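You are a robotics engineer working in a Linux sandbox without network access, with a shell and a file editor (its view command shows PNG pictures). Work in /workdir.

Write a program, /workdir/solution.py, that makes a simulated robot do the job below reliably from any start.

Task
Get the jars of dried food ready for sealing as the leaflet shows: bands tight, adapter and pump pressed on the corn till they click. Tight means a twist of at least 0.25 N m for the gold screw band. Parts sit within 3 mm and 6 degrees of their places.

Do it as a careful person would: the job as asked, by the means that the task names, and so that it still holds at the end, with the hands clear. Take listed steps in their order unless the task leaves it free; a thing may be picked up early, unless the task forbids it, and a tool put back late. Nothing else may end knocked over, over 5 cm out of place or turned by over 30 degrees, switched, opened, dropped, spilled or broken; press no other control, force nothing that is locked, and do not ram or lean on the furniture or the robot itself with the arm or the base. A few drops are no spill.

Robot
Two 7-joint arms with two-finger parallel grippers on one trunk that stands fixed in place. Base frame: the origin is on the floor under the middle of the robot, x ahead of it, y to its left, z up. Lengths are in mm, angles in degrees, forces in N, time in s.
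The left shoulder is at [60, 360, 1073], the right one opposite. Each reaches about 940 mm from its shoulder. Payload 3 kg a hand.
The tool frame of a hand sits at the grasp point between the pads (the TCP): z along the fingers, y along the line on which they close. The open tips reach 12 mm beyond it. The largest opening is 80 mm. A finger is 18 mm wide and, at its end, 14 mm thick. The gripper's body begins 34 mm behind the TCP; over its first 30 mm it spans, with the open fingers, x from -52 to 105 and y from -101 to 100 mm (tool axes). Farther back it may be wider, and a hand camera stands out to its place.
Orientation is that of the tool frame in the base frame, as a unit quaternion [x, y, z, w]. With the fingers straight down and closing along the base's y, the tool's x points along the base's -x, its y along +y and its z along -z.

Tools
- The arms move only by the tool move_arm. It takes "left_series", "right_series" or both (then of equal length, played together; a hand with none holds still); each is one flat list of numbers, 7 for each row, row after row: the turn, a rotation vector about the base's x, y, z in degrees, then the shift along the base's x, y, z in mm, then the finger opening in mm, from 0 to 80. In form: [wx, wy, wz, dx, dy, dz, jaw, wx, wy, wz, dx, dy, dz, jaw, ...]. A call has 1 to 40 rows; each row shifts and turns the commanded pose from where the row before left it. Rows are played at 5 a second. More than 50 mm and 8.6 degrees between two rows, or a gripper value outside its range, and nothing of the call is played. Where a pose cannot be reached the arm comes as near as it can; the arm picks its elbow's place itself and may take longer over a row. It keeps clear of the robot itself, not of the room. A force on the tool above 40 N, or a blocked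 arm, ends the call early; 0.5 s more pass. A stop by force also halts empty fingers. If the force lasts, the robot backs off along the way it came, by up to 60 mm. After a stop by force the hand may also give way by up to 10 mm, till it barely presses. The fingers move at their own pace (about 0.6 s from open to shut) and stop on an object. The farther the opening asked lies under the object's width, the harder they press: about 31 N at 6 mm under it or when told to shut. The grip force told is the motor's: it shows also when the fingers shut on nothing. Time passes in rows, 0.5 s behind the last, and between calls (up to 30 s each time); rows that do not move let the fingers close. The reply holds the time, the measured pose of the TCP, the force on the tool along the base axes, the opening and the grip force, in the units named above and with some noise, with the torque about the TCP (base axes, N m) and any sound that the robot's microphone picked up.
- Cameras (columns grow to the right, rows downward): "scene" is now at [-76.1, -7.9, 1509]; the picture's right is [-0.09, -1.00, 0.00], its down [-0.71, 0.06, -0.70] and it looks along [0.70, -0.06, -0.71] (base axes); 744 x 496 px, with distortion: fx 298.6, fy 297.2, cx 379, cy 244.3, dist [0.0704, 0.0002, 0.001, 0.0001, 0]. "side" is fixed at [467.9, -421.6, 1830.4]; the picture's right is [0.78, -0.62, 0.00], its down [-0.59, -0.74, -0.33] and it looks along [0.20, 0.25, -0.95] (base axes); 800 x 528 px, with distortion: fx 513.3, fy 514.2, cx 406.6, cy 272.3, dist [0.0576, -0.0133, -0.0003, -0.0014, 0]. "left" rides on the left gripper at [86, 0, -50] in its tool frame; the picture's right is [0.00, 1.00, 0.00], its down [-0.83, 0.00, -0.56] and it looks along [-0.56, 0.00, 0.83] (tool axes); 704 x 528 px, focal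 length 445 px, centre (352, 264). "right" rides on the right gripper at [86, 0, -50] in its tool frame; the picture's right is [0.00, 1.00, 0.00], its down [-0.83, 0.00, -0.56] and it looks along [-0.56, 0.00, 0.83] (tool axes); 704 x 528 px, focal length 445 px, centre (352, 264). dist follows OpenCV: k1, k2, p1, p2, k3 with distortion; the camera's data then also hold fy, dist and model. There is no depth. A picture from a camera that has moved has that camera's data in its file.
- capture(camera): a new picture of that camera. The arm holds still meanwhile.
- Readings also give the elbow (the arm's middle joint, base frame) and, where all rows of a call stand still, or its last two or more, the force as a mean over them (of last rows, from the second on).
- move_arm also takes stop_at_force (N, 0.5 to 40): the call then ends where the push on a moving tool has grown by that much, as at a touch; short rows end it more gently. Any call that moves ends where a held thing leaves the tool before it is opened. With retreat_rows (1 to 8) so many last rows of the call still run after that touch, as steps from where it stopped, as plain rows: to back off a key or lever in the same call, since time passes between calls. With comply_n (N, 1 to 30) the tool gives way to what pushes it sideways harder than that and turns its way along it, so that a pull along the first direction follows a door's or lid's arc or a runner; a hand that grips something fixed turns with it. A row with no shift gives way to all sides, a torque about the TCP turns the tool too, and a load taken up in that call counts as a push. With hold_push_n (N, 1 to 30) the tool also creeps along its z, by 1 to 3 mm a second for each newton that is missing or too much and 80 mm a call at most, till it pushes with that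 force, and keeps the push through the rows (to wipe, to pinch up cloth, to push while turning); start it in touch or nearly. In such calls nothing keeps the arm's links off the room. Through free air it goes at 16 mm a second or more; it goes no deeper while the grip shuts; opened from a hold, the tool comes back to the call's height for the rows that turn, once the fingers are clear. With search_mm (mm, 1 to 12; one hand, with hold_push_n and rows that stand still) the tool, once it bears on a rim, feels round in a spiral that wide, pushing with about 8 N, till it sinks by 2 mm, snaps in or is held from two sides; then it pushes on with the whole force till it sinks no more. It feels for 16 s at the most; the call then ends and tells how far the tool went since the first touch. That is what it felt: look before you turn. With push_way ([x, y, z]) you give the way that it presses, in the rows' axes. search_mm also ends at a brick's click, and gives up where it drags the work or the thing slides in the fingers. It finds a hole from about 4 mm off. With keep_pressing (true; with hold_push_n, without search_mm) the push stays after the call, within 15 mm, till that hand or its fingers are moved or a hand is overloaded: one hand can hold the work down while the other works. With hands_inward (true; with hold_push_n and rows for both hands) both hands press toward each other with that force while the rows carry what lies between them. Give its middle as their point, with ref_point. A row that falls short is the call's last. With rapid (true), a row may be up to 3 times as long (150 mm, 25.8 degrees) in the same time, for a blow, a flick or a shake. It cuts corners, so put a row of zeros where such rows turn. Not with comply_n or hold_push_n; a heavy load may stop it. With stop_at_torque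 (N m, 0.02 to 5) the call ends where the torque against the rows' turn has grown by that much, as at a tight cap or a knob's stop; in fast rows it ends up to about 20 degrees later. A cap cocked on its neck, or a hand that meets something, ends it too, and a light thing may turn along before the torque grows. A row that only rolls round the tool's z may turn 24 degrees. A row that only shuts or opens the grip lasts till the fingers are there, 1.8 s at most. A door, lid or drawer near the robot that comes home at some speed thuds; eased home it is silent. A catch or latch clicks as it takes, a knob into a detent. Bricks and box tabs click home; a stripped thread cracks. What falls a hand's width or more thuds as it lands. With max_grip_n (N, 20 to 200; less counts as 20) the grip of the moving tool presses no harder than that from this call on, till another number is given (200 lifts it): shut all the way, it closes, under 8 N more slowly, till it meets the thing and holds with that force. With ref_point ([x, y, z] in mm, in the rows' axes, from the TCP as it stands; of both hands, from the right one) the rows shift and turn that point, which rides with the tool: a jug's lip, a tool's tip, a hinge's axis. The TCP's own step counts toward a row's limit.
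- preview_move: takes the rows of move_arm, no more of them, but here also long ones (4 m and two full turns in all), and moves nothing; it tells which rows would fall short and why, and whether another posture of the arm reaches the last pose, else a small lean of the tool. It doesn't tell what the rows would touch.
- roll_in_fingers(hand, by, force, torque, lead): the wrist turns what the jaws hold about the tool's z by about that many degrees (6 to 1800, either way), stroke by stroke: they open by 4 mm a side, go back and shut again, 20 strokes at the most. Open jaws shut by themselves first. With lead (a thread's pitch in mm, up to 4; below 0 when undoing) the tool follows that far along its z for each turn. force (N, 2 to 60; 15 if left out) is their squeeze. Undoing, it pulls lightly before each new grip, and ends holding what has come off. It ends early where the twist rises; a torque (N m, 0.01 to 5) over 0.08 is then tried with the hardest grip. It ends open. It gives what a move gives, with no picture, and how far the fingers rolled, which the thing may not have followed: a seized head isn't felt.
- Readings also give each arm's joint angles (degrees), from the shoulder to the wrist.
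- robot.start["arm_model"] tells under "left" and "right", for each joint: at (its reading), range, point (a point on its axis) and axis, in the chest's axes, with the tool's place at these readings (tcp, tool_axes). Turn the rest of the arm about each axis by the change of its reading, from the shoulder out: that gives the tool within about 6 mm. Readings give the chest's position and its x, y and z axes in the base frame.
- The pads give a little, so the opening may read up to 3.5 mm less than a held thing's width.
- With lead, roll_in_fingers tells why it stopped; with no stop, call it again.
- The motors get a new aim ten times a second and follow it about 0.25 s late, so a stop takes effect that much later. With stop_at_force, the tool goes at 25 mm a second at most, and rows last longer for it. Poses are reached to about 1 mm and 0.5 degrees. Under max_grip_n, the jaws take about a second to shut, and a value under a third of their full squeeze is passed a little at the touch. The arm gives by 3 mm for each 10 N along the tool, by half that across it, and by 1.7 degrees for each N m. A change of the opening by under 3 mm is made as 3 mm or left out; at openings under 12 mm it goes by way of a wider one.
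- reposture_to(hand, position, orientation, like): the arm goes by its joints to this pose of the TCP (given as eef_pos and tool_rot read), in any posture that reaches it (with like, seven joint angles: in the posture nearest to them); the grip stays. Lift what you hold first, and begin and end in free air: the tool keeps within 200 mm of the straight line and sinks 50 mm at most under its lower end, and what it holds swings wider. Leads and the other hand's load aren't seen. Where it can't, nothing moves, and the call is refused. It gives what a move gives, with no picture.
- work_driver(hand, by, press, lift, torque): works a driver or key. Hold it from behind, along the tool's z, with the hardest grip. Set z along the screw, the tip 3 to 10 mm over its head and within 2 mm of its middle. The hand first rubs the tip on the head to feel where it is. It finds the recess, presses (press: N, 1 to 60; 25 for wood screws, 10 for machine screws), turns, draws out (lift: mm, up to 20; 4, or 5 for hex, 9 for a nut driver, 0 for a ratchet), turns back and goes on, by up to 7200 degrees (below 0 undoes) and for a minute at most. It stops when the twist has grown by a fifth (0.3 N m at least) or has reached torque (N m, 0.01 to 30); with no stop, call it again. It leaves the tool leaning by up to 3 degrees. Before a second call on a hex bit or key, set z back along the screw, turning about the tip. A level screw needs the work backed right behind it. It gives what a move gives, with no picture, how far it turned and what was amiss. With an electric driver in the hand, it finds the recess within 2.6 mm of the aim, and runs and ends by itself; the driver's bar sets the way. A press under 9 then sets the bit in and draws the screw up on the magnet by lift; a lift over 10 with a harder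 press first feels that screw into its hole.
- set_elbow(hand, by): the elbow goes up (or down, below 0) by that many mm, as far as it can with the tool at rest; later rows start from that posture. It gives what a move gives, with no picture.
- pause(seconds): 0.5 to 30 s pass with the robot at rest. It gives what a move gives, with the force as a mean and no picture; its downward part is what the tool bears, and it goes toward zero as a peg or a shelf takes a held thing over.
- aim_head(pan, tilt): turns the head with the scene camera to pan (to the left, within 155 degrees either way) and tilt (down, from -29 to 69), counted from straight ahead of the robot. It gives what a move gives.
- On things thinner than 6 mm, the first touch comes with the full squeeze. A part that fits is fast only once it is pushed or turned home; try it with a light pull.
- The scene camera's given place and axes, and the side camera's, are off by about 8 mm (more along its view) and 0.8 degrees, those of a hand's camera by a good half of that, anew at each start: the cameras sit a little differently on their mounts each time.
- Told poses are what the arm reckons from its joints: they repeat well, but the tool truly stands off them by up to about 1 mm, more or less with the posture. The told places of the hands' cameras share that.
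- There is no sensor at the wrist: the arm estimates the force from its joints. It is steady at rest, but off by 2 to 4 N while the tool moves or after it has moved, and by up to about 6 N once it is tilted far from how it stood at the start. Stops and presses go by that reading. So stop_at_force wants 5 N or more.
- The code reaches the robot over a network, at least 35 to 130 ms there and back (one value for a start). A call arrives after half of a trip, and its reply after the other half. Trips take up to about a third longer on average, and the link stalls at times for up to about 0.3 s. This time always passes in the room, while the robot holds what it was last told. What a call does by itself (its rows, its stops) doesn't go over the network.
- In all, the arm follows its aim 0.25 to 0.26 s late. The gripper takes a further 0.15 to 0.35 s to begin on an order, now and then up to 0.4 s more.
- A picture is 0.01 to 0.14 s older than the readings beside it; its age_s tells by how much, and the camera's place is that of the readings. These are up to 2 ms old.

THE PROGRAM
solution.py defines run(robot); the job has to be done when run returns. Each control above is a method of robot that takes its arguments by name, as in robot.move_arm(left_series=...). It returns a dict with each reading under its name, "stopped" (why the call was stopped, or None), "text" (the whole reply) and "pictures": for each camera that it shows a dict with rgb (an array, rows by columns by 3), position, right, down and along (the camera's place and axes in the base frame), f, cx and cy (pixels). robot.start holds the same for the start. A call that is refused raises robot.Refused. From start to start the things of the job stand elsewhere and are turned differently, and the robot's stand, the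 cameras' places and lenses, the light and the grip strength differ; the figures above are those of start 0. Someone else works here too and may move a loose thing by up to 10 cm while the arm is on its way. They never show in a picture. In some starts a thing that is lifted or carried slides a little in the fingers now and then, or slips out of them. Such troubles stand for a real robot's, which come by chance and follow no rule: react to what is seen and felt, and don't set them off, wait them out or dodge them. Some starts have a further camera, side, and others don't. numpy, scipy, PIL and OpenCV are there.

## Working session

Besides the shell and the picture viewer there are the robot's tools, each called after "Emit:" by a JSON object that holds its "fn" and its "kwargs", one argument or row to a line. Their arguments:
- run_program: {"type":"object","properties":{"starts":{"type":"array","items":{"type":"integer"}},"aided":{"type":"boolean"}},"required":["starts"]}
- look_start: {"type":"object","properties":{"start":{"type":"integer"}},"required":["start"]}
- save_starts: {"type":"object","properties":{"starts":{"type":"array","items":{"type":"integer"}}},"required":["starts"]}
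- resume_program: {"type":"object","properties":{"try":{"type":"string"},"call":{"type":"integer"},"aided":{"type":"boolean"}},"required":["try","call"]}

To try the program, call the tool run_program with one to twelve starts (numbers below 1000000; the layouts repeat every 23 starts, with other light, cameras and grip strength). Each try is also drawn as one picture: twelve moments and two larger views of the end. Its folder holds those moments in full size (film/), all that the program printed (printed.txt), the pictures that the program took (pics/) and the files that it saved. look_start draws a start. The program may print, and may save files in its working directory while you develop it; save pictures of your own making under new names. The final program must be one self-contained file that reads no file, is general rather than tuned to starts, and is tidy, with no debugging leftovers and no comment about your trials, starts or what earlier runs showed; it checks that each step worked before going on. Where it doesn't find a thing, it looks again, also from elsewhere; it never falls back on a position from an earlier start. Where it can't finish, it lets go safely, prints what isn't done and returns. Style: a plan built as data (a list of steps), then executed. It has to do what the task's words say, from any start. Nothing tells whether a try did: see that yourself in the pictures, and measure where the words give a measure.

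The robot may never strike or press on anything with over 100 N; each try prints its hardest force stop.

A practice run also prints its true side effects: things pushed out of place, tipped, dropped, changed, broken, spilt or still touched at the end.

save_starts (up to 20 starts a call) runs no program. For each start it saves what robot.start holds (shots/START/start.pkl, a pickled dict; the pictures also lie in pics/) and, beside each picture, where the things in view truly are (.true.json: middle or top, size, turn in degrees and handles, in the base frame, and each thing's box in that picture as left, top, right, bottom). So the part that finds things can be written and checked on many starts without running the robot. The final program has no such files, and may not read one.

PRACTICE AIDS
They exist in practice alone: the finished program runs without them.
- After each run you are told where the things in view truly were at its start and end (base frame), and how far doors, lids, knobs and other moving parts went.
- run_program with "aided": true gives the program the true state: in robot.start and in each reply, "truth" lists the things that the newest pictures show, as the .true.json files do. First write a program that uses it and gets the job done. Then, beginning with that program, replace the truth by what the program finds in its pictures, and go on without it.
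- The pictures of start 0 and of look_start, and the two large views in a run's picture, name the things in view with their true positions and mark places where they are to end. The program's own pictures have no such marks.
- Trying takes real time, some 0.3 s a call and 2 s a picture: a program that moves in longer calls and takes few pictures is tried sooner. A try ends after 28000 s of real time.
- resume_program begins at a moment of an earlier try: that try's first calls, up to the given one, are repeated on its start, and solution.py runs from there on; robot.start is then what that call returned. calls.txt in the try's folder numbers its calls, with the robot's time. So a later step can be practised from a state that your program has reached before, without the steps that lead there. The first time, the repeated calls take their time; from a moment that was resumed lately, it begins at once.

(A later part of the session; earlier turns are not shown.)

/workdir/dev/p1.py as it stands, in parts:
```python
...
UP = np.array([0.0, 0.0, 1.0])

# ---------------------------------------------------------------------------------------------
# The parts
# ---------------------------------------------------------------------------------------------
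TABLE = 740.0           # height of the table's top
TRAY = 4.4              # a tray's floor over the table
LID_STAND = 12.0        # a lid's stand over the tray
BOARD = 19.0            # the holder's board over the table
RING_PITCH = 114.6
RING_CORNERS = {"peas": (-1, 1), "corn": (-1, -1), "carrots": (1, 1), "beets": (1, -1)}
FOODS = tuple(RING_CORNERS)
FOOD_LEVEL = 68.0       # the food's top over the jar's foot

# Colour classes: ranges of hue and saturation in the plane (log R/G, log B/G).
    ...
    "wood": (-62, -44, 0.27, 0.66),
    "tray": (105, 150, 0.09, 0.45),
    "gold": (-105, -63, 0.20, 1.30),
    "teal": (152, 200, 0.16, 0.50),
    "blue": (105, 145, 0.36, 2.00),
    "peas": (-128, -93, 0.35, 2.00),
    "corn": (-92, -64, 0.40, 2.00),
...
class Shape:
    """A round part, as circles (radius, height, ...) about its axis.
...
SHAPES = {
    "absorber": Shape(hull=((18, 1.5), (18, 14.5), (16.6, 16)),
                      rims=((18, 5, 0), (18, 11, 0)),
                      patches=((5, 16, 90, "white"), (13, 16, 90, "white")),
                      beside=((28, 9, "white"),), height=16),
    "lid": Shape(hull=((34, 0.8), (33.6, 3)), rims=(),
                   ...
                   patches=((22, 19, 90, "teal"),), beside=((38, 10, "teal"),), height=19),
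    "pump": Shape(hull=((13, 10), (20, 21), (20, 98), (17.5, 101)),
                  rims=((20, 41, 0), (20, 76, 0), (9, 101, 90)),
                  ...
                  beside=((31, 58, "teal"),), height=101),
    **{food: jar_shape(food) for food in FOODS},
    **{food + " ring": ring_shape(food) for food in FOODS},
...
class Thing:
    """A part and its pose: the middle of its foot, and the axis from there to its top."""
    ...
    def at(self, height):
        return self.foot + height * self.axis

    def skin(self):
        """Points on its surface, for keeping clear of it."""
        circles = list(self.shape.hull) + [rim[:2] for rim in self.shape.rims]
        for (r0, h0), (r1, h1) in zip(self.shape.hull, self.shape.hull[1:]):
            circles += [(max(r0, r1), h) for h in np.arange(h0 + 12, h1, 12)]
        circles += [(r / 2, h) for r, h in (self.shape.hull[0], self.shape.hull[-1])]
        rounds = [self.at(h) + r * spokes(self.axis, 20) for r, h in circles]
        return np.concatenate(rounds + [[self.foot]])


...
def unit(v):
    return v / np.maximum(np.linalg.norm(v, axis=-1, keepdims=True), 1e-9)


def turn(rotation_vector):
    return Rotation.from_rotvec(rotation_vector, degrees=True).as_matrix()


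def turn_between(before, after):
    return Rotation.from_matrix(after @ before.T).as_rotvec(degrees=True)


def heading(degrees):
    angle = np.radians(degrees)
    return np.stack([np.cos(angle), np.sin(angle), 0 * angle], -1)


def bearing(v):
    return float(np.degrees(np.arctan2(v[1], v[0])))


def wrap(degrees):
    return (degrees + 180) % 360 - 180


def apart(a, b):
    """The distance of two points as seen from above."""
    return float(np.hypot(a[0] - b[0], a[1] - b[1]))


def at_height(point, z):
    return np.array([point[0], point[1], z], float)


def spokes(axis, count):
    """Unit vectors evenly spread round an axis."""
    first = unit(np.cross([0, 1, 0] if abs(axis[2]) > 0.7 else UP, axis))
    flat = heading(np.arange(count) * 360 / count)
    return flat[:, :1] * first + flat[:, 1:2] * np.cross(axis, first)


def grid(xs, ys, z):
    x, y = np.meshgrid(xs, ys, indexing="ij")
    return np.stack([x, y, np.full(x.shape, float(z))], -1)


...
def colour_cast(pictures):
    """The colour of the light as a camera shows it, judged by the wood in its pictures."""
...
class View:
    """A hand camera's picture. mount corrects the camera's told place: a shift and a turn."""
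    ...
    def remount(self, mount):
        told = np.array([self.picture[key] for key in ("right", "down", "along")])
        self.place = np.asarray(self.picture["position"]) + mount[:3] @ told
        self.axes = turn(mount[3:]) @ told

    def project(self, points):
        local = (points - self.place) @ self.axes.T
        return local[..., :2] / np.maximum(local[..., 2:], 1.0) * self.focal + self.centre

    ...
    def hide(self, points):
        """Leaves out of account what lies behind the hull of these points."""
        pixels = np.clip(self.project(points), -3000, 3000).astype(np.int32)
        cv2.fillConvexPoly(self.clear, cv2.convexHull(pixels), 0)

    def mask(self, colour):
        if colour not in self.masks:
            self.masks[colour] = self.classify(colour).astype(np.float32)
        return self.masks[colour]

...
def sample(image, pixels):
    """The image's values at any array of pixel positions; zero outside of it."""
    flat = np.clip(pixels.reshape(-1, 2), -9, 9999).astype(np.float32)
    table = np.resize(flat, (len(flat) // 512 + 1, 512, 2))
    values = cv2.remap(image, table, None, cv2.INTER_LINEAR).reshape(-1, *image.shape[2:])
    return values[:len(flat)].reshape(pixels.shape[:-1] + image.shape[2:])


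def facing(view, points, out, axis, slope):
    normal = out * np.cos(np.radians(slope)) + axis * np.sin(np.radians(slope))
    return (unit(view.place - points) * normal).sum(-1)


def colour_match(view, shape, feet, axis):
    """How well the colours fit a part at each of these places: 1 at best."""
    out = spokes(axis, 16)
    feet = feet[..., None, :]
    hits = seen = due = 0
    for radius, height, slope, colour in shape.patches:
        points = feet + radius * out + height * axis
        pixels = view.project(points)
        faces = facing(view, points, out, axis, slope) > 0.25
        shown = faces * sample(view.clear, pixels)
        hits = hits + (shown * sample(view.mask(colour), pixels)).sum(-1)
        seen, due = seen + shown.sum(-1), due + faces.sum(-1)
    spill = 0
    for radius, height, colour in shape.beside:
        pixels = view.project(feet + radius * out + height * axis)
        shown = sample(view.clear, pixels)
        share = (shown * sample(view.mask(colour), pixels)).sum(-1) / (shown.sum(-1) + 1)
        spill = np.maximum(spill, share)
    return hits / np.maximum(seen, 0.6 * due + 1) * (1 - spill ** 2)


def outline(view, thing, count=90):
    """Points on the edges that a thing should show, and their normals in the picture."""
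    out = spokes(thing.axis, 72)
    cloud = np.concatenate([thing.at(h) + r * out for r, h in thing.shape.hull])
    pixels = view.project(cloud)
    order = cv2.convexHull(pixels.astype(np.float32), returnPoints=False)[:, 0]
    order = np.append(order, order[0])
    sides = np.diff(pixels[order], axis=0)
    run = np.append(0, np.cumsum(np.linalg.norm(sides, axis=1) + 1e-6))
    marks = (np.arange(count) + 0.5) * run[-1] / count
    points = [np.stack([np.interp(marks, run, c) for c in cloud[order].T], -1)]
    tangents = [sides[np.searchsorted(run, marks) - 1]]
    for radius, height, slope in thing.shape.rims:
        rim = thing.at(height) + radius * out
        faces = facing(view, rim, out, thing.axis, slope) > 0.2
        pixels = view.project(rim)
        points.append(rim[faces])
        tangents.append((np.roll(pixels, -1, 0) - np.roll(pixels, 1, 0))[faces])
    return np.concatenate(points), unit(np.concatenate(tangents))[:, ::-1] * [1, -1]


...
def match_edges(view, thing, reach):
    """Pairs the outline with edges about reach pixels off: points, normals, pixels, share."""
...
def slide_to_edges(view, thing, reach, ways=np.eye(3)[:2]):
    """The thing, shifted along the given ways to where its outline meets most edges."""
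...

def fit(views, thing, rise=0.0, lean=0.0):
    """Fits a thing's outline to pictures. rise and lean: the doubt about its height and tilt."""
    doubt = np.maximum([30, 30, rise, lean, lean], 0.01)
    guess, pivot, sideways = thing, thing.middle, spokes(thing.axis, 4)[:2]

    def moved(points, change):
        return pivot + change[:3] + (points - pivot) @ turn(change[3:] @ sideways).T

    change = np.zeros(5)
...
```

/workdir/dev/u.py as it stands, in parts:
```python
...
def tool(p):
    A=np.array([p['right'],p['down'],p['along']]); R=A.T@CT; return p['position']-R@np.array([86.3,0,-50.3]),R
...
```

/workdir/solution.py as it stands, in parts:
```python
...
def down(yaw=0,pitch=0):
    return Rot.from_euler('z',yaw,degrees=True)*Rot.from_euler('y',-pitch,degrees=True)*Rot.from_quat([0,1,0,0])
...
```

View /workdir/dev/a.png

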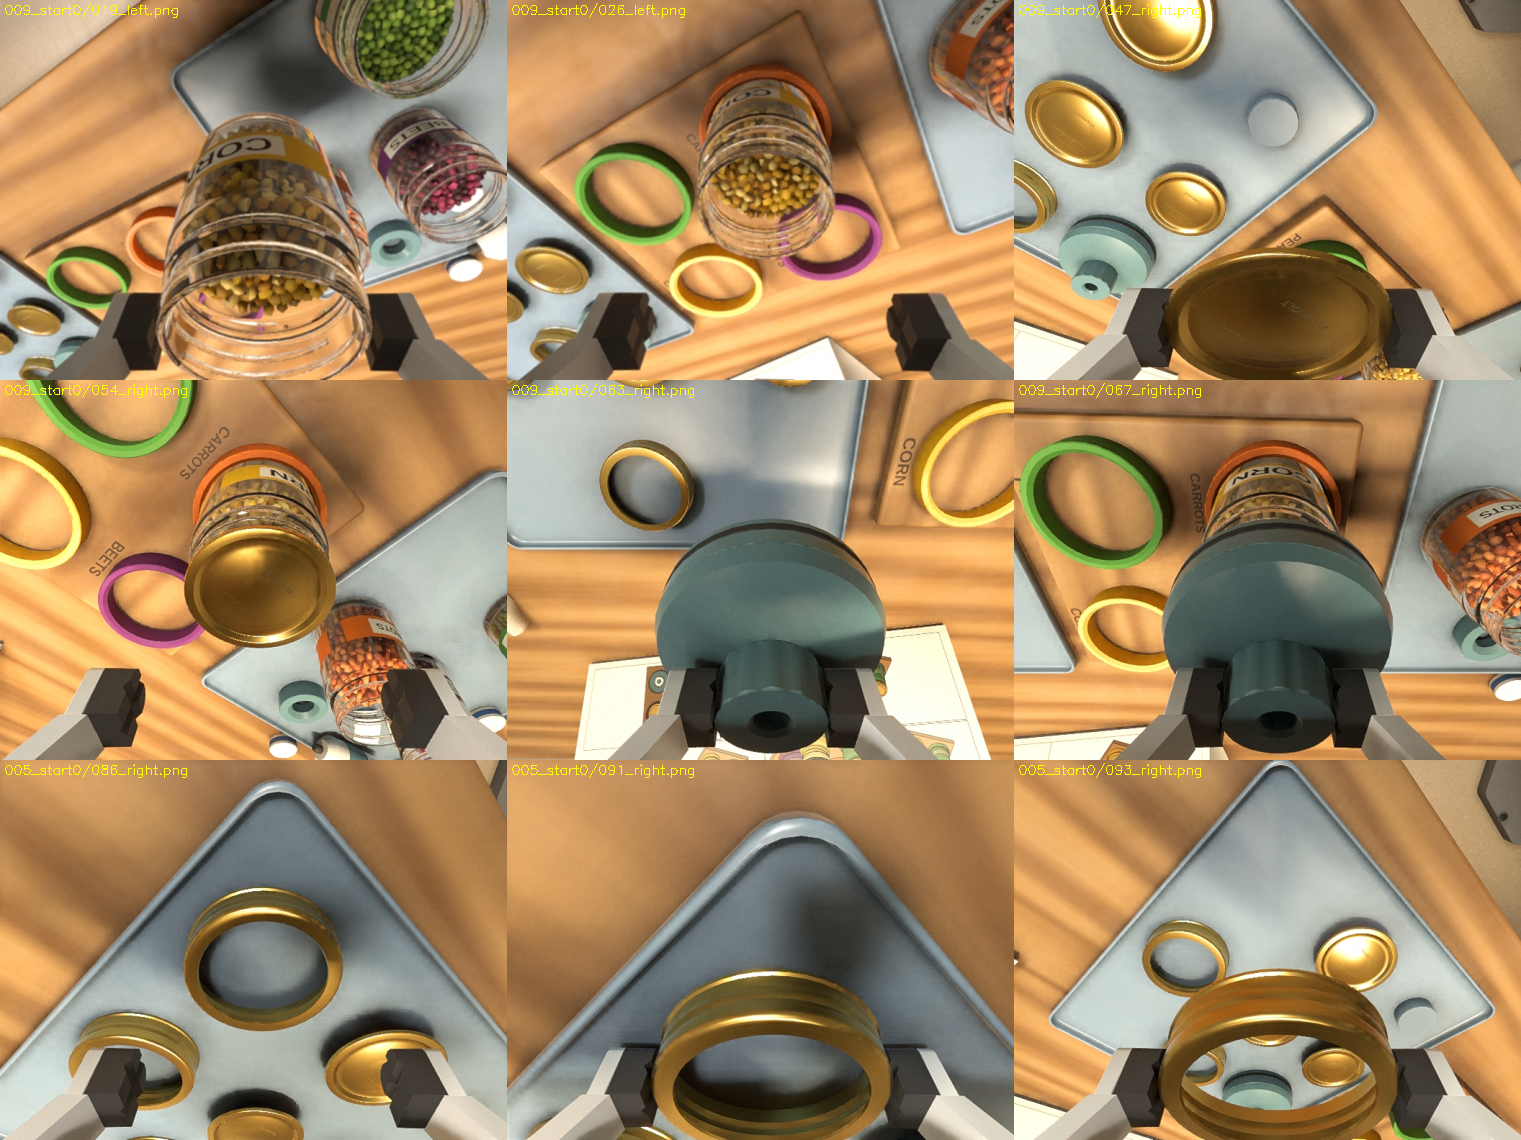

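```bash
cd /workdir/dev && python3 - <<'E'
s=open('p1.py').read()
s=s.replace('''TRAY = 4.4              # a tray's floor over the table
''','''TRAY = 4.4              # a tray's floor over the table
TRAY_RIM = 11.0
''')
s=s.replace('''FOOD_LEVEL = 68.0       # the food's top over the jar's foot
''','''
# How high each part's foot ends over the board, and on what it sits.
LEVELS = {**dict.fromkeys(FOODS, 0.0), "absorber": 68.0, "lid": 96.7, "band": 84.0,
          "adapter": 80.2, "pump": 121.2}
''')
s=s.replace('''    "tray": (105, 150, 0.09, 0.45),
''','').replace('''    "blue": (105, 145, 0.36, 2.00),
''','')
a=s.index('    "pump": Shape('); b=s.index('    **{food: jar_shape')
s=s[:a]+'''    "pump": Shape(hull=((13, 10), (19.7, 21), (19.7, 96.5), (16.8, 100)),
                  rims=((19.8, 41, 0), (19.8, 76, 0), (8, 100.5, 90), (4.8, 0, -90)),
                  patches=((20, 30, 0, "white"), (20, 48, 0, "teal"), (20, 69, 0, "teal"),
                           (20, 88, 0, "white"), (13, 100, 90, "white"), (16, 15, -33, "white")),
                  beside=((31, 58, "teal"),), height=100),
'''+s[b:]
s=s.replace('''    def skin(self):
        """Points on its surface, for keeping clear of it."""''','''    def overlaps(self, other):
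        """Whether the two share their place, as seen from above."""
        mine, theirs = (np.linspace(t.at(0.2 * t.shape.height), t.at(0.85 * t.shape.height), 5)
                        for t in (self, other))
        gap = np.linalg.norm((mine[:, None] - theirs)[..., :2], axis=-1).min()
        return gap < 0.75 * (self.shape.radius + other.shape.radius)

    def skin(self):
        """Points on its surface, for keeping clear of it."""''')
s=s.replace('''# ---------------------------------------------------------------------------------------------
# Seeing''','''@dataclass(frozen=True, eq=False)
class Pose:
    """A place and an orientation of the tool."""
    position: np.ndarray
    rotation: np.ndarray

    def shifted(self, by):
        return Pose(self.position + by, self.rotation)

    def raised_to(self, z):
        return Pose(at_height(self.position, max(z, self.position[2])), self.rotation)

    def turned(self, rotation_vector, pivot):
        change = turn(rotation_vector)
        return Pose(pivot + change @ (self.position - pivot), change @ self.rotation)

    def to_base(self, points):
        return self.position + points @ self.rotation.T

    def to_tool(self, points):
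        return (points - self.position) @ self.rotation

    def holding(self, thing):
        """The thing in the tool's frame."""
        return replace(thing, foot=self.to_tool(thing.foot), axis=thing.axis @ self.rotation)

    def carrying(self, load):
        """The load in the base frame."""
        return replace(load, foot=self.to_base(load.foot), axis=self.rotation @ load.axis)


@dataclass(frozen=True, eq=False)
class Slab:
    """A rectangle on the table: a tray or the holder's board. middle is level with its edge."""
    middle: np.ndarray
    yaw: float
    half: tuple = (118.0, 115.0)

    def point(self, x, y):
        return self.middle + x * heading(self.yaw) + y * heading(self.yaw + 90)

    def distance(self, points):
        """How far these points lie outside of it, as seen from above."""
        return (abs((points - self.middle) @ turn(self.yaw * UP))[..., :2] - self.half).max(-1)

    def skin(self):
        corners = [self.point(x * self.half[0], y * self.half[1])
                   for x, y in ((1, 1), (-1, 1), (-1, -1), (1, -1), (1, 1))]
        return np.concatenate([np.linspace(a, b, 80) for a, b in zip(corners, corners[1:])])


def ring_of(holder, food):
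    return Thing(food + " ring", holder.point(*np.multiply(RING_CORNERS[food], RING_PITCH / 2)))


# ---------------------------------------------------------------------------------------------
# Seeing''')
a=s.index('def colour_match'); b=s.index('def outline')
s=s[:a]+'''def colour_match(view, shape, feet, axis):
    """How well the colours fit a part at each of these places: 1 at best."""
    out = spokes(axis, 16)
    feet = feet[..., None, :]
    counts = {}
    for radius, height, slope, colour in shape.patches:
        points = feet + radius * out + height * axis
        pixels = view.project(points)
        faces = facing(view, points, out, axis, slope) > 0.25
        shown = faces * sample(view.clear, pixels)
        count = np.sum([shown * sample(view.mask(colour), pixels), shown, faces], -1)
        counts[colour] = counts.get(colour, 0) + count
    match = np.min([hits / np.maximum(shown, 0.6 * due + 1)
                    for hits, shown, due in counts.values()], axis=0)
    spill = 0
    for radius, height, colour in shape.beside:
        pixels = view.project(feet + radius * out + height * axis)
        shown = sample(view.clear, pixels)
        share = (shown * sample(view.mask(colour), pixels)).sum(-1) / (shown.sum(-1) + 1)
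        spill = np.maximum(spill, share)
    return match * (1 - spill ** 2)


'''+s[b:]
a=s.index('def fit(views')
s=s[:a]+'''def fit(views, thing, doubt=(30, 30, 0, 0, 0, 0), axes=np.eye(3)):
    """Fits a thing's outline to pictures. doubt: about its place along and turn about the axes."""
    doubt = np.maximum(doubt, 0.01)
    guess, pivot = thing, thing.middle

    def moved(points, change):
        return pivot + axes @ change[:3] + (points - pivot) @ turn(axes @ change[3:]).T

    change = np.zeros(6)
    for reach in (3, 2, 1.5, 1):
        rows, misses = [], []
        for view in views:
            points, normals, pixels, _ = match_edges(view, thing, reach)
            first = pivot + (points - pivot - axes @ change[:3]) @ turn(axes @ change[3:])
            now = view.project(points)
            rows.append(np.stack([((view.project(moved(first, change + step)) - now) * normals)
                                  .sum(1) * 100 for step in np.eye(6) / 100], 1))
            misses.append(((pixels - now) * normals).sum(1))
        rows, misses, step = np.concatenate(rows), np.concatenate(misses), np.zeros(6)
        for _ in range(5):
            weighted = rows.T * 0.3 / (1 + ((misses - rows @ step) / (0.5 * reach)) ** 2)
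            step = np.linalg.solve(weighted @ rows + np.diag(doubt ** -2),
                                   weighted @ misses - change / doubt ** 2)
        change = change + step
        thing = replace(guess, foot=moved(guess.foot, change),
                        axis=turn(axes @ change[3:]) @ guess.axis)
    thing.edges = float(np.mean([match_edges(view, thing, 1)[3] for view in views]))
    thing.colour = max(float(colour_match(view, thing.shape, thing.foot, thing.axis))
                       for view in views)
    return thing


def resting_poses(kind):
    """The ways a part may rest: the height of its middle over the floor, and its axis."""
    shape = SHAPES[kind]
    poses = [(shape.height / 2, UP)]
    if kind == "lid":
        poses += [(shape.height / 2 + LID_STAND, UP)]
    if kind == "pump":
        poses += [(shape.height / 2, -UP)] + [(shape.radius, heading(a)) for a in range(0, 360, 20)]
    return poses


def find(view, kind, floors, most=8):
    """What looks like this kind of part and rests on one of these floor points, the best first."""
    shape = SHAPES[kind]
    guesses = []
    for height, axis in resting_poses(kind):
        middles = floors + height * UP
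        middles = middles[(sample(view.clear, view.project(middles)) > 0)
                          & (unit(view.place - middles)[:, 2] > 0.3)]
        feet = middles - axis * shape.height / 2
        if kind == "pump":
            feet = feet[sample(view.mask("teal"), view.project(feet + 58 * axis))
                        + abs(axis[2]) > 0]
        match = colour_match(view, shape, feet, axis) if len(feet) else np.zeros(1)
        for _ in range(most):
            best = match.argmax()
            if match[best] < 0.4:
                break
            gaps = np.linalg.norm(feet - feet[best], axis=1)
            level_with_it = (gaps < 0.6 * shape.radius) & (match > match[best] - 0.04)
            guesses.append(Thing(kind, feet[level_with_it].mean(0), axis, colour=match[best]))
            match[gaps < 1.3 * shape.radius] = 0
    guesses = sorted(guesses, key=lambda guess: -guess.colour)[:2 * most]
    return distinct([fit([view], slide_to_edges(view, guess, 8), (30, 30, 0.5, 0, 0, 10))
                     for guess in guesses])


def distinct(things):
    """Keeps the best of those things that stand in one place."""
    kept = []
    for thing in sorted(things, key=lambda t: -t.score):
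        if not any(thing.overlaps(other) for other in kept):
            kept.append(thing)
    return kept


def find_holder(view):
    """Where the colours of the holder's four rings match best, and how well: 1 at best."""
    step = 4
    feet = grid(np.arange(400, 1050, step), np.arange(-500, 450, step), TABLE + BOARD)
    maps = {food: colour_match(view, SHAPES[food + " ring"], feet, UP).astype(np.float32)
            for food in FOODS}
    found = []
    for yaw in range(0, 360, 2):
        match = 0
        for food in FOODS:
            x, y, _ = ring_of(Slab(np.zeros(3), yaw), food).foot / step
            match = match + cv2.warpAffine(maps[food], np.array([[1, 0, -y], [0, 1, -x]]),
                                           feet.shape[1::-1]) / len(FOODS)
        match = cv2.GaussianBlur(match, (0, 0), 0.6)
        found.append((Slab(feet.reshape(-1, 3)[match.argmax()], yaw), float(match.max())))
    return max(found, key=lambda entry: entry[1])


def rings_in(view, holder, reach, rise):
    """The rings that a picture shows well, each fitted by itself."""
    rings = {food: fit([view], slide_to_edges(view, ring_of(holder, food), reach),
                       (30, 30, rise, 0, 0, 0)) for food in FOODS}
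    return {food: ring for food, ring in rings.items() if ring.edges > 0.5 and ring.colour > 0.4}


def calibrate(views, holder):
    """The camera's mount and the holder's pose that explain the rings in all these pictures."""
    def unpack(values):
        return values[:6], Slab(holder.middle + [*values[6:8], 0], holder.yaw + values[8])

    def misses(values, pairs):
        mount, board = unpack(values)
        errors = [mount / [5, 5, 8, 0.6, 0.6, 0.6]]
        for view, food, offsets, normals, pixels in pairs:
            view.remount(mount)
            seen = view.project(ring_of(board, food).foot + offsets)
            errors.append(((seen - pixels) * normals).sum(1))
        return np.concatenate(errors)

    values = np.zeros(9)
    for reach, rise in ((20, 8), (6, 2), (2, 0.5)):
        mount, board = unpack(values)
        pairs = []
        for view in views:
            view.remount(mount)
            for food, ring in rings_in(view, board, reach, rise).items():
                points, normals, pixels, _ = match_edges(view, ring, 1)
                top = points[:, 2] > ring.middle[2]
                pairs.append((view, food, points[top] - ring.foot, normals[top], pixels[top]))
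        result = least_squares(misses, values, args=(pairs,), loss="soft_l1", f_scale=0.5)
        values = result.x
    return (*unpack(values), len(pairs), float(np.median(abs(result.fun))))


def find_trays(views, things):
    """The trays: large patches under the things that none of the pictures shows as wood."""
    step = 2
    cells = grid(np.arange(380, 1080, step), np.arange(-760, 700, step), TABLE + TRAY_RIM - 2)
    wood = seen = 0
    for view in views:
        for thing in things:
            view.hide(thing.skin())
        shown = sample(view.clear, view.project(cells))
        wood, seen = wood + shown * sample(view.mask("wood"), view.project(cells)), seen + shown
    other = (wood < 0.5 * seen).astype(np.uint8)
    other = cv2.morphologyEx(other, cv2.MORPH_OPEN, np.ones((4, 4)), anchor=(-1, -1))
    trays = []
    for contour in cv2.findContours(other, cv2.RETR_EXTERNAL, cv2.CHAIN_APPROX_NONE)[0]:
        points = cells[contour[:, 0, 1], contour[:, 0, 0], :2].astype(np.float32)
        middle, size, yaw = cv2.minAreaRect(points)
        tray = Slab(at_height(middle, TABLE + TRAY_RIM), yaw, (size[0] / 2, size[1] / 2))
        if min(size) > 150 and sum(tray.distance(thing.middle) < 0 for thing in things) > 2:
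            trays.append(tray)
    return trays
'''
s=s.replace("np.ones((4, 4)), anchor=(-1, -1))","np.ones((5, 5)))")
open('p1.py','w').write(s)
E
cat > p2.py <<'E'


# ---------------------------------------------------------------------------------------------
# Moving
# ---------------------------------------------------------------------------------------------

OPEN = 80.0                                 # the jaws' widest opening
REACH = 712.0                               # from the shoulder to the middle of the wrist
WRIST_SPAN = 140.0                          # how far the tool may roll from its middle position
CAMERA = np.array([86.0, 0.0, -50.0])       # the hand camera in the tool's frame
CAMERA_AXIS = np.array([-0.5624, 0.0, 0.8268])
HAND_BODY = np.array([[(-24, -102, -60), (24, 102, -34)], [(-33, -102, -100), (33, 102, -60)],
                      [(-53, -20, -86), (114, 20, -44)], [(-45, -45, -220), (45, 45, -100)]])


class Trouble(Exception):
    """Something did not go as it should."""


def attitude(yaw, pitch=0.0):
    """Fingers down, the camera toward the robot at yaw 0. A negative pitch lifts the camera."""
    return turn([0, 0, yaw]) @ turn([0, 180 - pitch, 0])


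def swing(start, end):
    """The shortest turn that takes one direction to another."""
    axis = np.cross(start, end)
    angle = np.degrees(np.arctan2(np.linalg.norm(axis), start @ end))
    return angle * (unit(axis) if np.linalg.norm(axis) > 1e-6 else spokes(start, 1)[0])


def lean_of(pose):
    return float(np.linalg.norm(swing(-UP, pose.rotation[:, 2])))


def finger_boxes(opening):
    """The fingers as boxes (low corner, high corner) in the tool's frame."""
    half = opening / 2
    finger = np.array([[(-9, half, -10), (9, half + 14.5, 12)],
                       [(-11, half + 3, -34), (11, half + 27, -10)]])
    return np.concatenate([finger, np.sort(finger * [1, -1, 1], axis=1)])


def hand_boxes(opening):
    return np.concatenate([finger_boxes(opening), HAND_BODY])


def corners(boxes):
    return boxes[:, list(product((0, 1), repeat=3)), [0, 1, 2]]


def clearance(pose, opening, points):
    """How near the hand comes to any of these points."""
    boxes = hand_boxes(opening)
    local = pose.to_tool(points)[:, None]
    outside = np.maximum(np.maximum(boxes[:, 0] - local, local - boxes[:, 1]), 0)
    return float(np.sqrt((outside ** 2).sum(-1).min(initial=1e4)))


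class Arm:
    """One arm with its gripper and camera. aim is the commanded pose, pose the measured one."""

    def __init__(self, robot, name):
        self.robot, self.name = robot, name
        self.side = 1 if name == "left" else -1
        self.shoulder = np.array([60.0, 360.0 * self.side, 1073.0])
        self.home = Pose(self.shoulder + [350, 0, 0], attitude(0))
        self.mount = np.zeros(6)
        self.cast = colour_cast([robot.start["pictures"][name]])
        self.load = None
        self.read(robot.start)
        self.aim, self.jaw = self.pose, OPEN

    def read(self, reply):
        rotation = Rotation.from_quat(reply[f"{self.name}_tool_rot"]).as_matrix()
        self.pose = Pose(np.array(reply[f"{self.name}_eef_pos"], float), rotation)
        self.width = reply[f"{self.name}_gripper_width"]
        self.force = np.array(reply[f"{self.name}_contact_force"], float)
        self.torque = np.array(reply[f"{self.name}_wrist_torque"], float)
        self.stopped = reply["stopped"]
        self.heard = " ".join(line for line in reply["text"].splitlines() if "heard" in line)

    # -- what it can reach

    def middle_yaw(self, position):
        return bearing(position - self.shoulder) - 45 * self.side

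    def wrist(self, pose):
        """The tool's lean as a rotation vector, and its roll from the wrist's middle position."""
        lean = swing(-UP, pose.rotation[:, 2])
        yaw = bearing(-turn(-lean) @ pose.rotation[:, 0])
        return lean, wrap(yaw - self.middle_yaw(pose.position))

    def posed(self, position, lean, roll):
        return Pose(position, turn(lean) @ attitude(self.middle_yaw(position) + roll))

    def spare_reach(self, pose):
        """How much farther the arm could stretch; below 0 where it cannot take this pose."""
        if abs(self.wrist(pose)[1]) > WRIST_SPAN:
            return -1.0
        x, y, z = pose.to_tool(self.shoulder)
        return REACH - float(np.hypot(np.hypot(x, y) - 88, z + 207))

    def pointing(self, target, distance, roll):
        """A pose that points the fingers at a target, as upright as the arm's length allows."""
        sideways = unit(np.cross(target - self.shoulder, UP))
        poses = [self.posed(target + distance * turn(lean * sideways) @ UP, lean * sideways, roll)
                 for lean in range(0, 50, 5)]
        return next((pose for pose in poses if self.spare_reach(pose) > 30), poses[-1])

    def viewpoint(self, target, distance):
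        """A pose from which the camera looks down on a target."""
        def cost(pose):
            slant = np.linalg.norm(swing(-UP, pose.rotation @ CAMERA_AXIS))
            outward = pose.rotation[:, 2] @ unit(at_height(target - self.shoulder, 0))
            return (slant + 0.4 * lean_of(pose) + 5 * max(0, 30 - self.spare_reach(pose))
                    + 0.05 * abs(self.wrist(pose)[1]) + 50 * max(0, -outward))

        rotations = [attitude(yaw, pitch) for yaw in range(0, 360, 15) for pitch in (0, -12, -24)]
        return min((Pose(target - r @ (CAMERA + distance * CAMERA_AXIS), r) for r in rotations),
                   key=cost)

    # -- motion

    def path(self, start, end, stride=35.0, twist=8.0):
        """Poses on the straight way between two poses, turning the way the wrist can."""
        first, last = (np.hstack([pose.position, *self.wrist(pose)]) for pose in (start, end))
        change = last - first
        swung = self.middle_yaw(end.position) - self.middle_yaw(start.position)
        count = max(np.linalg.norm(change[:3]) / stride,
                    (np.linalg.norm(change[3:6]) + abs(change[6] + swung) + abs(swung) / 3) / twist)
        steps = np.linspace(first, last, int(count) + 2)[1:]
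        return [self.posed(step[:3], step[3:6], step[6]) for step in steps]

    def play(self, poses, **options):
        """Moves through these poses, one to a row. Tells whether the motion was stopped."""
        for first in range(0, len(poses), 40):
            rows = []
            for pose in poses[first:first + 40]:
                rows += [*turn_between(self.aim.rotation, pose.rotation),
                         *(pose.position - self.aim.position), self.jaw]
                self.aim = pose
            series = {f"{self.name}_series": [float(value) for value in rows]}
            self.read(self.robot.move_arm(**series, **options))
            self.follow_up()
            if self.stopped:
                return True
        return False

    def follow_up(self):
        """Draws the aim toward the measured pose, which scatters a little about the true aim."""
        shift = self.pose.position - self.aim.position
        twist = turn_between(self.aim.rotation, self.pose.rotation)
        lost = self.stopped or np.linalg.norm(shift) > 1.6 or np.linalg.norm(twist) > 1.2
        share = 1.0 if lost else 0.3
        self.aim = self.aim.turned(share * twist, self.aim.position).shifted(share * shift)

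    def move(self, *waypoints, stride=35.0):
        """Moves through free air."""
        poses = [self.aim]
        for waypoint in waypoints:
            poses += self.path(poses[-1], waypoint, stride)
        stopped = self.play(poses[1:])
        self.check_load()
        if stopped:
            raise Trouble(f"the {self.name} arm was stopped: {self.stopped}")
        if np.linalg.norm(self.pose.position - waypoints[-1].position) > 12:
            raise Trouble(f"the {self.name} arm fell short")

    def feel(self, goal, force, stride=4.0):
        """Moves slowly and stops at a touch. Tells whether it touched."""
        touched = self.play(self.path(self.aim, goal, stride), stop_at_force=force)
        self.check_load()
        return touched

    def travel(self, goal, ceiling):
        """Goes to a pose with the hand and its load above the ceiling on the way."""
        points = corners(hand_boxes(OPEN)).reshape(-1, 3)
        if self.load:
            points = np.concatenate([points, self.load.skin()])
        hang = max(-(points @ pose.rotation[2]).min()
                   for pose in [self.aim] + self.path(self.aim, goal))
        height = ceiling + hang
        self.move(self.aim.raised_to(height), goal.raised_to(height), goal)

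    def set_jaws(self, opening):
        self.jaw = opening
        for _ in range(3):
            before = self.width
            self.play([self.aim] * 2)
            if abs(self.width - opening) < 2 or abs(self.width - before) < 0.6 or not opening:
                break

    def check_load(self):
        if self.load and self.width < HOLDS[self.load.kind].width - 6:
            kind, self.load = self.load.kind, None
            raise Trouble(f"the {kind} slipped out of the fingers")

    def look(self):
        """A picture from the hand's camera, with the fingers left out of account."""
        picture = self.robot.capture(camera=self.name)["pictures"][self.name]
        view = View(picture, self.mount, self.cast)
        for box in corners(finger_boxes(self.width) + np.array([[-1.5], [1.5]])):
            view.hide(self.pose.to_base(box))
        return view
E
cat > p3.py <<'E'


# ---------------------------------------------------------------------------------------------
# What is on the table, and how to take it
# ---------------------------------------------------------------------------------------------

@dataclass(frozen=True)
class Hold:
    """How a part is held."""
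    height: float       # where on its axis the pads bear
    depths: tuple       # how far beyond the TCP that may be, the best first
    width: float        # what the jaws read on it
    opening: float      # of the jaws round it
    pitches: tuple = (0, -10, 10, -20, 20, -30)


HOLDS = {
    **dict.fromkeys(FOODS, Hold(92, (5,), 65.2, OPEN)),
    "absorber": Hold(12, (8, 9.5), 34.2, 48),
    "lid": Hold(1.5, (5, 8), 65.7, OPEN),
    "band": Hold(9, (5, 8, 11), 71.7, OPEN),
    "adapter": Hold(44, (4, 6), 33.6, 52),
    "pump": Hold(80, (3,), 38.5, 56, (45, 35, 55)),
}
HOVER = 65.0            # how far over a grasp the hand stops to look


class Scene:
    """What is known of the table."""

    def __init__(self):
        self.holder = None
        self.trays = []
        self.loose = []
        self.done = {food: [] for food in FOODS}

    def place(self, kind, food):
        """A part where it is to end."""
        return Thing(kind, ring_of(self.holder, food).at(LEVELS[kind]))

    def stack(self, food):
        return [ring_of(self.holder, food)] + [self.place(kind, food) for kind in self.done[food]]

    def things(self):
        return self.loose + [thing for food in FOODS for thing in self.stack(food)]

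    def ceiling(self):
        """A height at which nothing is in the way."""
        if self.holder is None:
            return TABLE + 200
        return max([TABLE + 110] + [thing.skin()[:, 2].max() for thing in self.things()]) + 15

    def floor(self, points):
        """These points, set down on the table, a tray or the holder's board."""
        points = np.array(points, float)
        points[..., 2] = TABLE
        for slab, level in [(tray, TRAY) for tray in self.trays] + [(self.holder, BOARD)]:
            points[..., 2] = np.where(slab.distance(points) < 0, TABLE + level, points[..., 2])
        return points

    def obstacles(self, thing):
        """Points on all that stands round a thing."""
        others = [other for other in self.things() if not other.overlaps(thing)]
        points = np.concatenate([other.skin() for other in others + self.trays + [self.holder]])
        return points[np.linalg.norm(points[:, :2] - thing.middle[:2], axis=1) < 190]


@dataclass(frozen=True, eq=False)
class Grasp:
    """A way to take a thing or to set it down."""
    cost: float
    arm: Arm = None
    thing: Thing = None
    pose: Pose = None


NO_GRASP = Grasp(np.inf)


def cheapest(grasps):
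    return min(grasps, key=lambda grasp: grasp.cost, default=NO_GRASP)


def load_for(kind, pitch, depth):
    """A part in the tool's frame, as it is meant to sit between the jaws."""
    axis = UP @ attitude(0, pitch)
    return Thing(kind, depth * UP - HOLDS[kind].height * axis, axis)


def pose_for(load, thing, rotation):
    """The tool's pose, near to the given orientation, that makes the load lie as the thing does."""
    rotation = turn(swing(rotation @ load.axis, thing.axis)) @ rotation
    return Pose(thing.foot - rotation @ load.foot, rotation)


def best_spin(scene, arm, load, thing):
    """Of all the tool's poses round a thing's axis, the one with most room and reach."""
    opening = HOLDS[thing.kind].opening
    points, floor = scene.obstacles(thing), scene.floor(thing.middle)[2]
    hand = corners(hand_boxes(opening)).reshape(-1, 3)
    first = pose_for(load, thing, attitude(0))
    grasps = []
    for spin in range(0, 360, 10):
        pose = first.turned(spin * thing.axis, thing.foot)
        spare = min(arm.spare_reach(pose), arm.spare_reach(pose.raised_to(TABLE + 260)))
        if spare < 0 or lean_of(pose) > 60 or pose.to_base(hand)[:, 2].min() < floor + 1.2:
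            continue
        room = clearance(pose, opening, points)
        if room > 1.2:
            cost = (lean_of(pose) + 150 / room + 0.5 * max(0, 20 - spare)
                    + 0.03 * abs(arm.wrist(pose)[1]))
            grasps.append(Grasp(cost, arm, thing, pose))
    return cheapest(grasps)


def plan_grasp(scene, arms, things, places):
    """The best way to take one of these things so that it can be set down at one of the places."""
    kind = places[0].kind
    grasps = []
    for arm, pitch, depth in product(arms, HOLDS[kind].pitches, HOLDS[kind].depths):
        load = load_for(kind, pitch, depth)
        extra = 3 * depth + cheapest(best_spin(scene, arm, load, place) for place in places).cost
        if extra + abs(pitch) < cheapest(grasps).cost:
            take = cheapest(best_spin(scene, arm, load, thing) for thing in things)
            grasps.append(replace(take, cost=take.cost + extra))
    return cheapest(grasps)


# ---------------------------------------------------------------------------------------------
# The job
# ---------------------------------------------------------------------------------------------

def credible(thing):
    return thing.edges > (0.35 if thing.kind in FOODS else 0.45) and thing.colour > 0.55


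class Job:
    """The robot at the table: one method for each kind of step."""

    def __init__(self, robot):
        self.left, self.right = self.arms = Arm(robot, "left"), Arm(robot, "right")
        self.scene = Scene()

    def go(self, arm, goal):
        """Takes an arm to a pose, with the other one out of its way."""
        other = self.left if arm is self.right else self.right
        if np.linalg.norm(other.pose.position - other.home.position) > 20:
            other.travel(other.home, self.scene.ceiling())
        arm.travel(goal, self.scene.ceiling())

    def look_at(self, arm, target, distance):
        self.go(arm, arm.viewpoint(target, distance))
        return arm.look()

    # -- getting to know the table

    def find_holder(self):
        for x, y in ((720, -60), (650, -220), (650, 120), (850, -60)):
            holder, match = find_holder(self.look_at(self.right, np.array([x, y, TABLE]), 400))
            if match > 0.45:
                self.scene.holder = holder
                return
        raise Trouble("the holder is not to be seen")

    def calibrate(self, name):
        """Finds out how a hand's camera sits, by rolling the hand over a ring."""
        arm = getattr(self, name)
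        rings = [ring_of(self.scene.holder, food).at(18.5) for food in FOODS]
        ring = min(rings, key=lambda top: apart(top, arm.shoulder))
        stations = [(ring, 110, roll) for roll in (-120, 0, 120)]
        stations += [(np.mean(rings, axis=0), 200, roll) for roll in (120, 0, -120)]
        views = []
        for station in stations:
            self.go(arm, arm.pointing(*station))
            views.append(arm.look())
        arm.cast = colour_cast([view.picture for view in views])
        mount, holder, count, error = calibrate(views, self.scene.holder)
        if count < 8 or error > 0.8:
            raise Trouble("the rings do not fit together")
        arm.mount, self.scene.holder = mount, holder

    def survey(self, kinds=tuple(HOLDS) + ("stand",), arms=None):
        """Looks over the table for loose parts."""
        scene = self.scene
        views = [self.look_at(arm, np.array([x, scene.holder.middle[1] + arm.side * y, TABLE]), 380)
                 for arm in arms or self.arms
                 for x, y in ((600, 220), (820, 220), (820, 430), (600, 430))]
        floors = grid(np.arange(400, 1060, 5), np.arange(-760, 700, 5), TABLE + TRAY).reshape(-1, 3)
        if scene.trays:
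            floors = scene.floor(floors)
        found = []
        for kind in kinds:
            for guess in distinct(thing for view in views for thing in find(view, kind, floors)):
                best = sorted(views, key=lambda view: -match_edges(view, guess, 1)[3])[:2]
                found.append(fit(best, guess, (30, 30, 3, 0, 0, 10)))
        placed = [thing for food in FOODS for thing in scene.stack(food)]
        scene.loose = [thing for thing in scene.loose if thing.kind not in kinds]
        scene.loose += [thing for thing in distinct(filter(credible, found))
                        if not any(thing.overlaps(other) for other in placed)]
        scene.trays = scene.trays or find_trays(views, scene.things())
E
cat > tail.py <<'E'


def run(robot):
    import time
    job=Job(robot)
    for f,a in ((job.find_holder,()),(job.calibrate,('right',)),(job.calibrate,('left',)),(job.survey,())):
        t=time.process_time(); f(*a); print(f.__name__,round(time.process_time()-t,1),job.scene.holder.middle,job.scene.holder.yaw)
    print(job.right.mount,job.left.mount)
    for t in job.scene.loose: print(t.kind,t.middle.round(1),round(t.edges,2),round(t.colour,2))
    print(job.scene.trays)
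E
cat p1.py p2.py p3.py tail.py > ../solution.py; cd ..; python3 -c "import solution"
```

```text
(no output)
```

Emit:
{"fn": "run_program", "kwargs": {
  "starts": [0]
}}

```text
start 0: the program ran to its end; ended at 97 s after 45 calls; force stops 0; side effects: none; picture: runs/010_start0/film.png
truly, at the start (base frame, mm): jar holder middle [724.0, -129.0, 758.0], turned -1.0 degrees; jar of dried corn middle [591.0, 85.0, 793.0], turned -90.0 degrees; oxygen absorber middle [580.0, 290.0, 752.0], turned -90.0 degrees; gold jar lid middle [591.0, -325.0, 758.0], turned -90.0 degrees; jar of dried peas middle [571.0, 185.0, 793.0], turned -165.0 degrees; oxygen absorber middle [668.0, 317.0, 752.0], turned -152.0 degrees; gold jar lid middle [591.0, -425.0, 758.0], turned -90.0 degrees; jar of dried carrots middle [695.0, 85.0, 793.0], turned -90.0 degrees; oxygen absorber middle [770.0, 214.0, 752.0], turned 8.0 degrees; gold jar lid middle [695.0, -325.0, 758.0], turned -90.0 degrees; jar of dried beets middle [695.0, 185.0, 793.0], turned -90.0 degrees; oxygen absorber middle [884.0, 197.0, 748.0], turned -153.0 degrees; gold jar lid middle [695.0, -425.0, 758.0], turned -90.0 degrees; gold screw band middle [591.0, -525.0, 753.0], turned -90.0 degrees; gold screw band middle [695.0, -525.0, 753.0], turned -90.0 degrees; gold screw band middle [801.0, -437.0, 753.0], turned -80.0 degrees
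truly, at the end (base frame, mm): jar holder middle [724.0, -129.0, 758.0], turned -1.0 degrees; jar of dried corn middle [591.0, 85.0, 793.0], turned -90.0 degrees; oxygen absorber middle [580.0, 290.0, 752.0], turned -90.0 degrees; gold jar lid middle [591.0, -325.0, 758.0], turned -90.0 degrees; jar of dried peas middle [571.0, 185.0, 793.0], turned -165.0 degrees; oxygen absorber middle [668.0, 317.0, 752.0], turned -152.0 degrees; gold jar lid middle [591.0, -425.0, 758.0], turned -90.0 degrees; jar of dried carrots middle [695.0, 85.0, 793.0], turned -90.0 degrees; oxygen absorber middle [770.0, 214.0, 752.0], turned 8.0 degrees; gold jar lid middle [695.0, -325.0, 758.0], turned -90.0 degrees; jar of dried beets middle [695.0, 185.0, 793.0], turned -90.0 degrees; oxygen absorber middle [884.0, 197.0, 748.0], turned -153.0 degrees; gold jar lid middle [695.0, -425.0, 758.0], turned -90.0 degrees; gold screw band middle [591.0, -525.0, 753.0], turned -90.0 degrees; gold screw band middle [695.0, -525.0, 753.0], turned -90.0 degrees; gold screw band middle [801.0, -437.0, 753.0], turned -80.0 degrees
find_holder 0.7 [ 720. -128.  759.] 88
calibrate 1.3 [ 724.29251742 -126.31700765  759.        ] 88.66538635071736
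calibrate 1.5 [ 723.91883721 -125.34468834  759.        ] 88.67823546896851
survey 14.6 [ 723.91883721 -125.34468834  759.        ] 88.67823546896851
[-2.95069771  0.21463143 -5.32243298 -0.06529398  0.19858521  0.08162467] [-2.34568837 -0.08271967 -8.49338443 -0.29469823  0.31416801 -0.05247937]
stand [799.2 135.4 753.5] 0.99 1.0
lid [ 591.4 -425.6  757.8] 0.99 0.95
lid [ 590.6 -324.9  756.9] 0.97 0.94
absorber [769.4 214.2 752.5] 0.83 1.0
lid [ 694.8 -325.   758. ] 0.87 0.96
absorber [579.5 289.9 751.5] 0.83 1.0
absorber [667.4 317.2 752.4] 0.82 1.0
band [ 801.4 -437.2  751.7] 0.93 0.89
absorber [883.  196.8 749. ] 0.8 1.0
adapter [ 799.5 -340.1  768.5] 0.91 0.85
beets [694.9 185.2 792.4] 0.79 0.97
pump [834.3 252.7 764.8] 0.76 0.94
peas [570.4 184.9 793.1] 0.7 1.0
lid [ 690.9 -419.5  747.6] 0.79 0.86
band [ 695.6 -525.3  751.8] 0.97 0.58
lid [580.   71.6 759. ] 0.5 0.94
carrots [694.8  85.3 793. ] 0.68 0.76
[Slab(middle=array([695., 185., 751.]), yaw=90.0, half=(155.0, 167.0)), Slab(middle=array([ 695., -426.,  751.]), yaw=90.0, half=(156.0, 167.0))]
```

```bash
cd /workdir/dev && cat > tail.py <<'E'


def run(robot):
    import pickle
    job=Job(robot)
    for f,a in ((job.find_holder,()),(job.calibrate,('right',)),(job.calibrate,('left',)),(job.survey,(('pump',),))):
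        try: f(*a)
        except Trouble as t: print(f.__name__,t)
    h=job.scene.holder
    pickle.dump(dict(right=(job.right.mount,job.right.cast),left=(job.left.mount,job.left.cast),holder=(h.middle,h.yaw)),open('cal.pkl','wb'))
E
cat p1.py p2.py p3.py tail.py > ../solution.py
```

```text
(no output)
```

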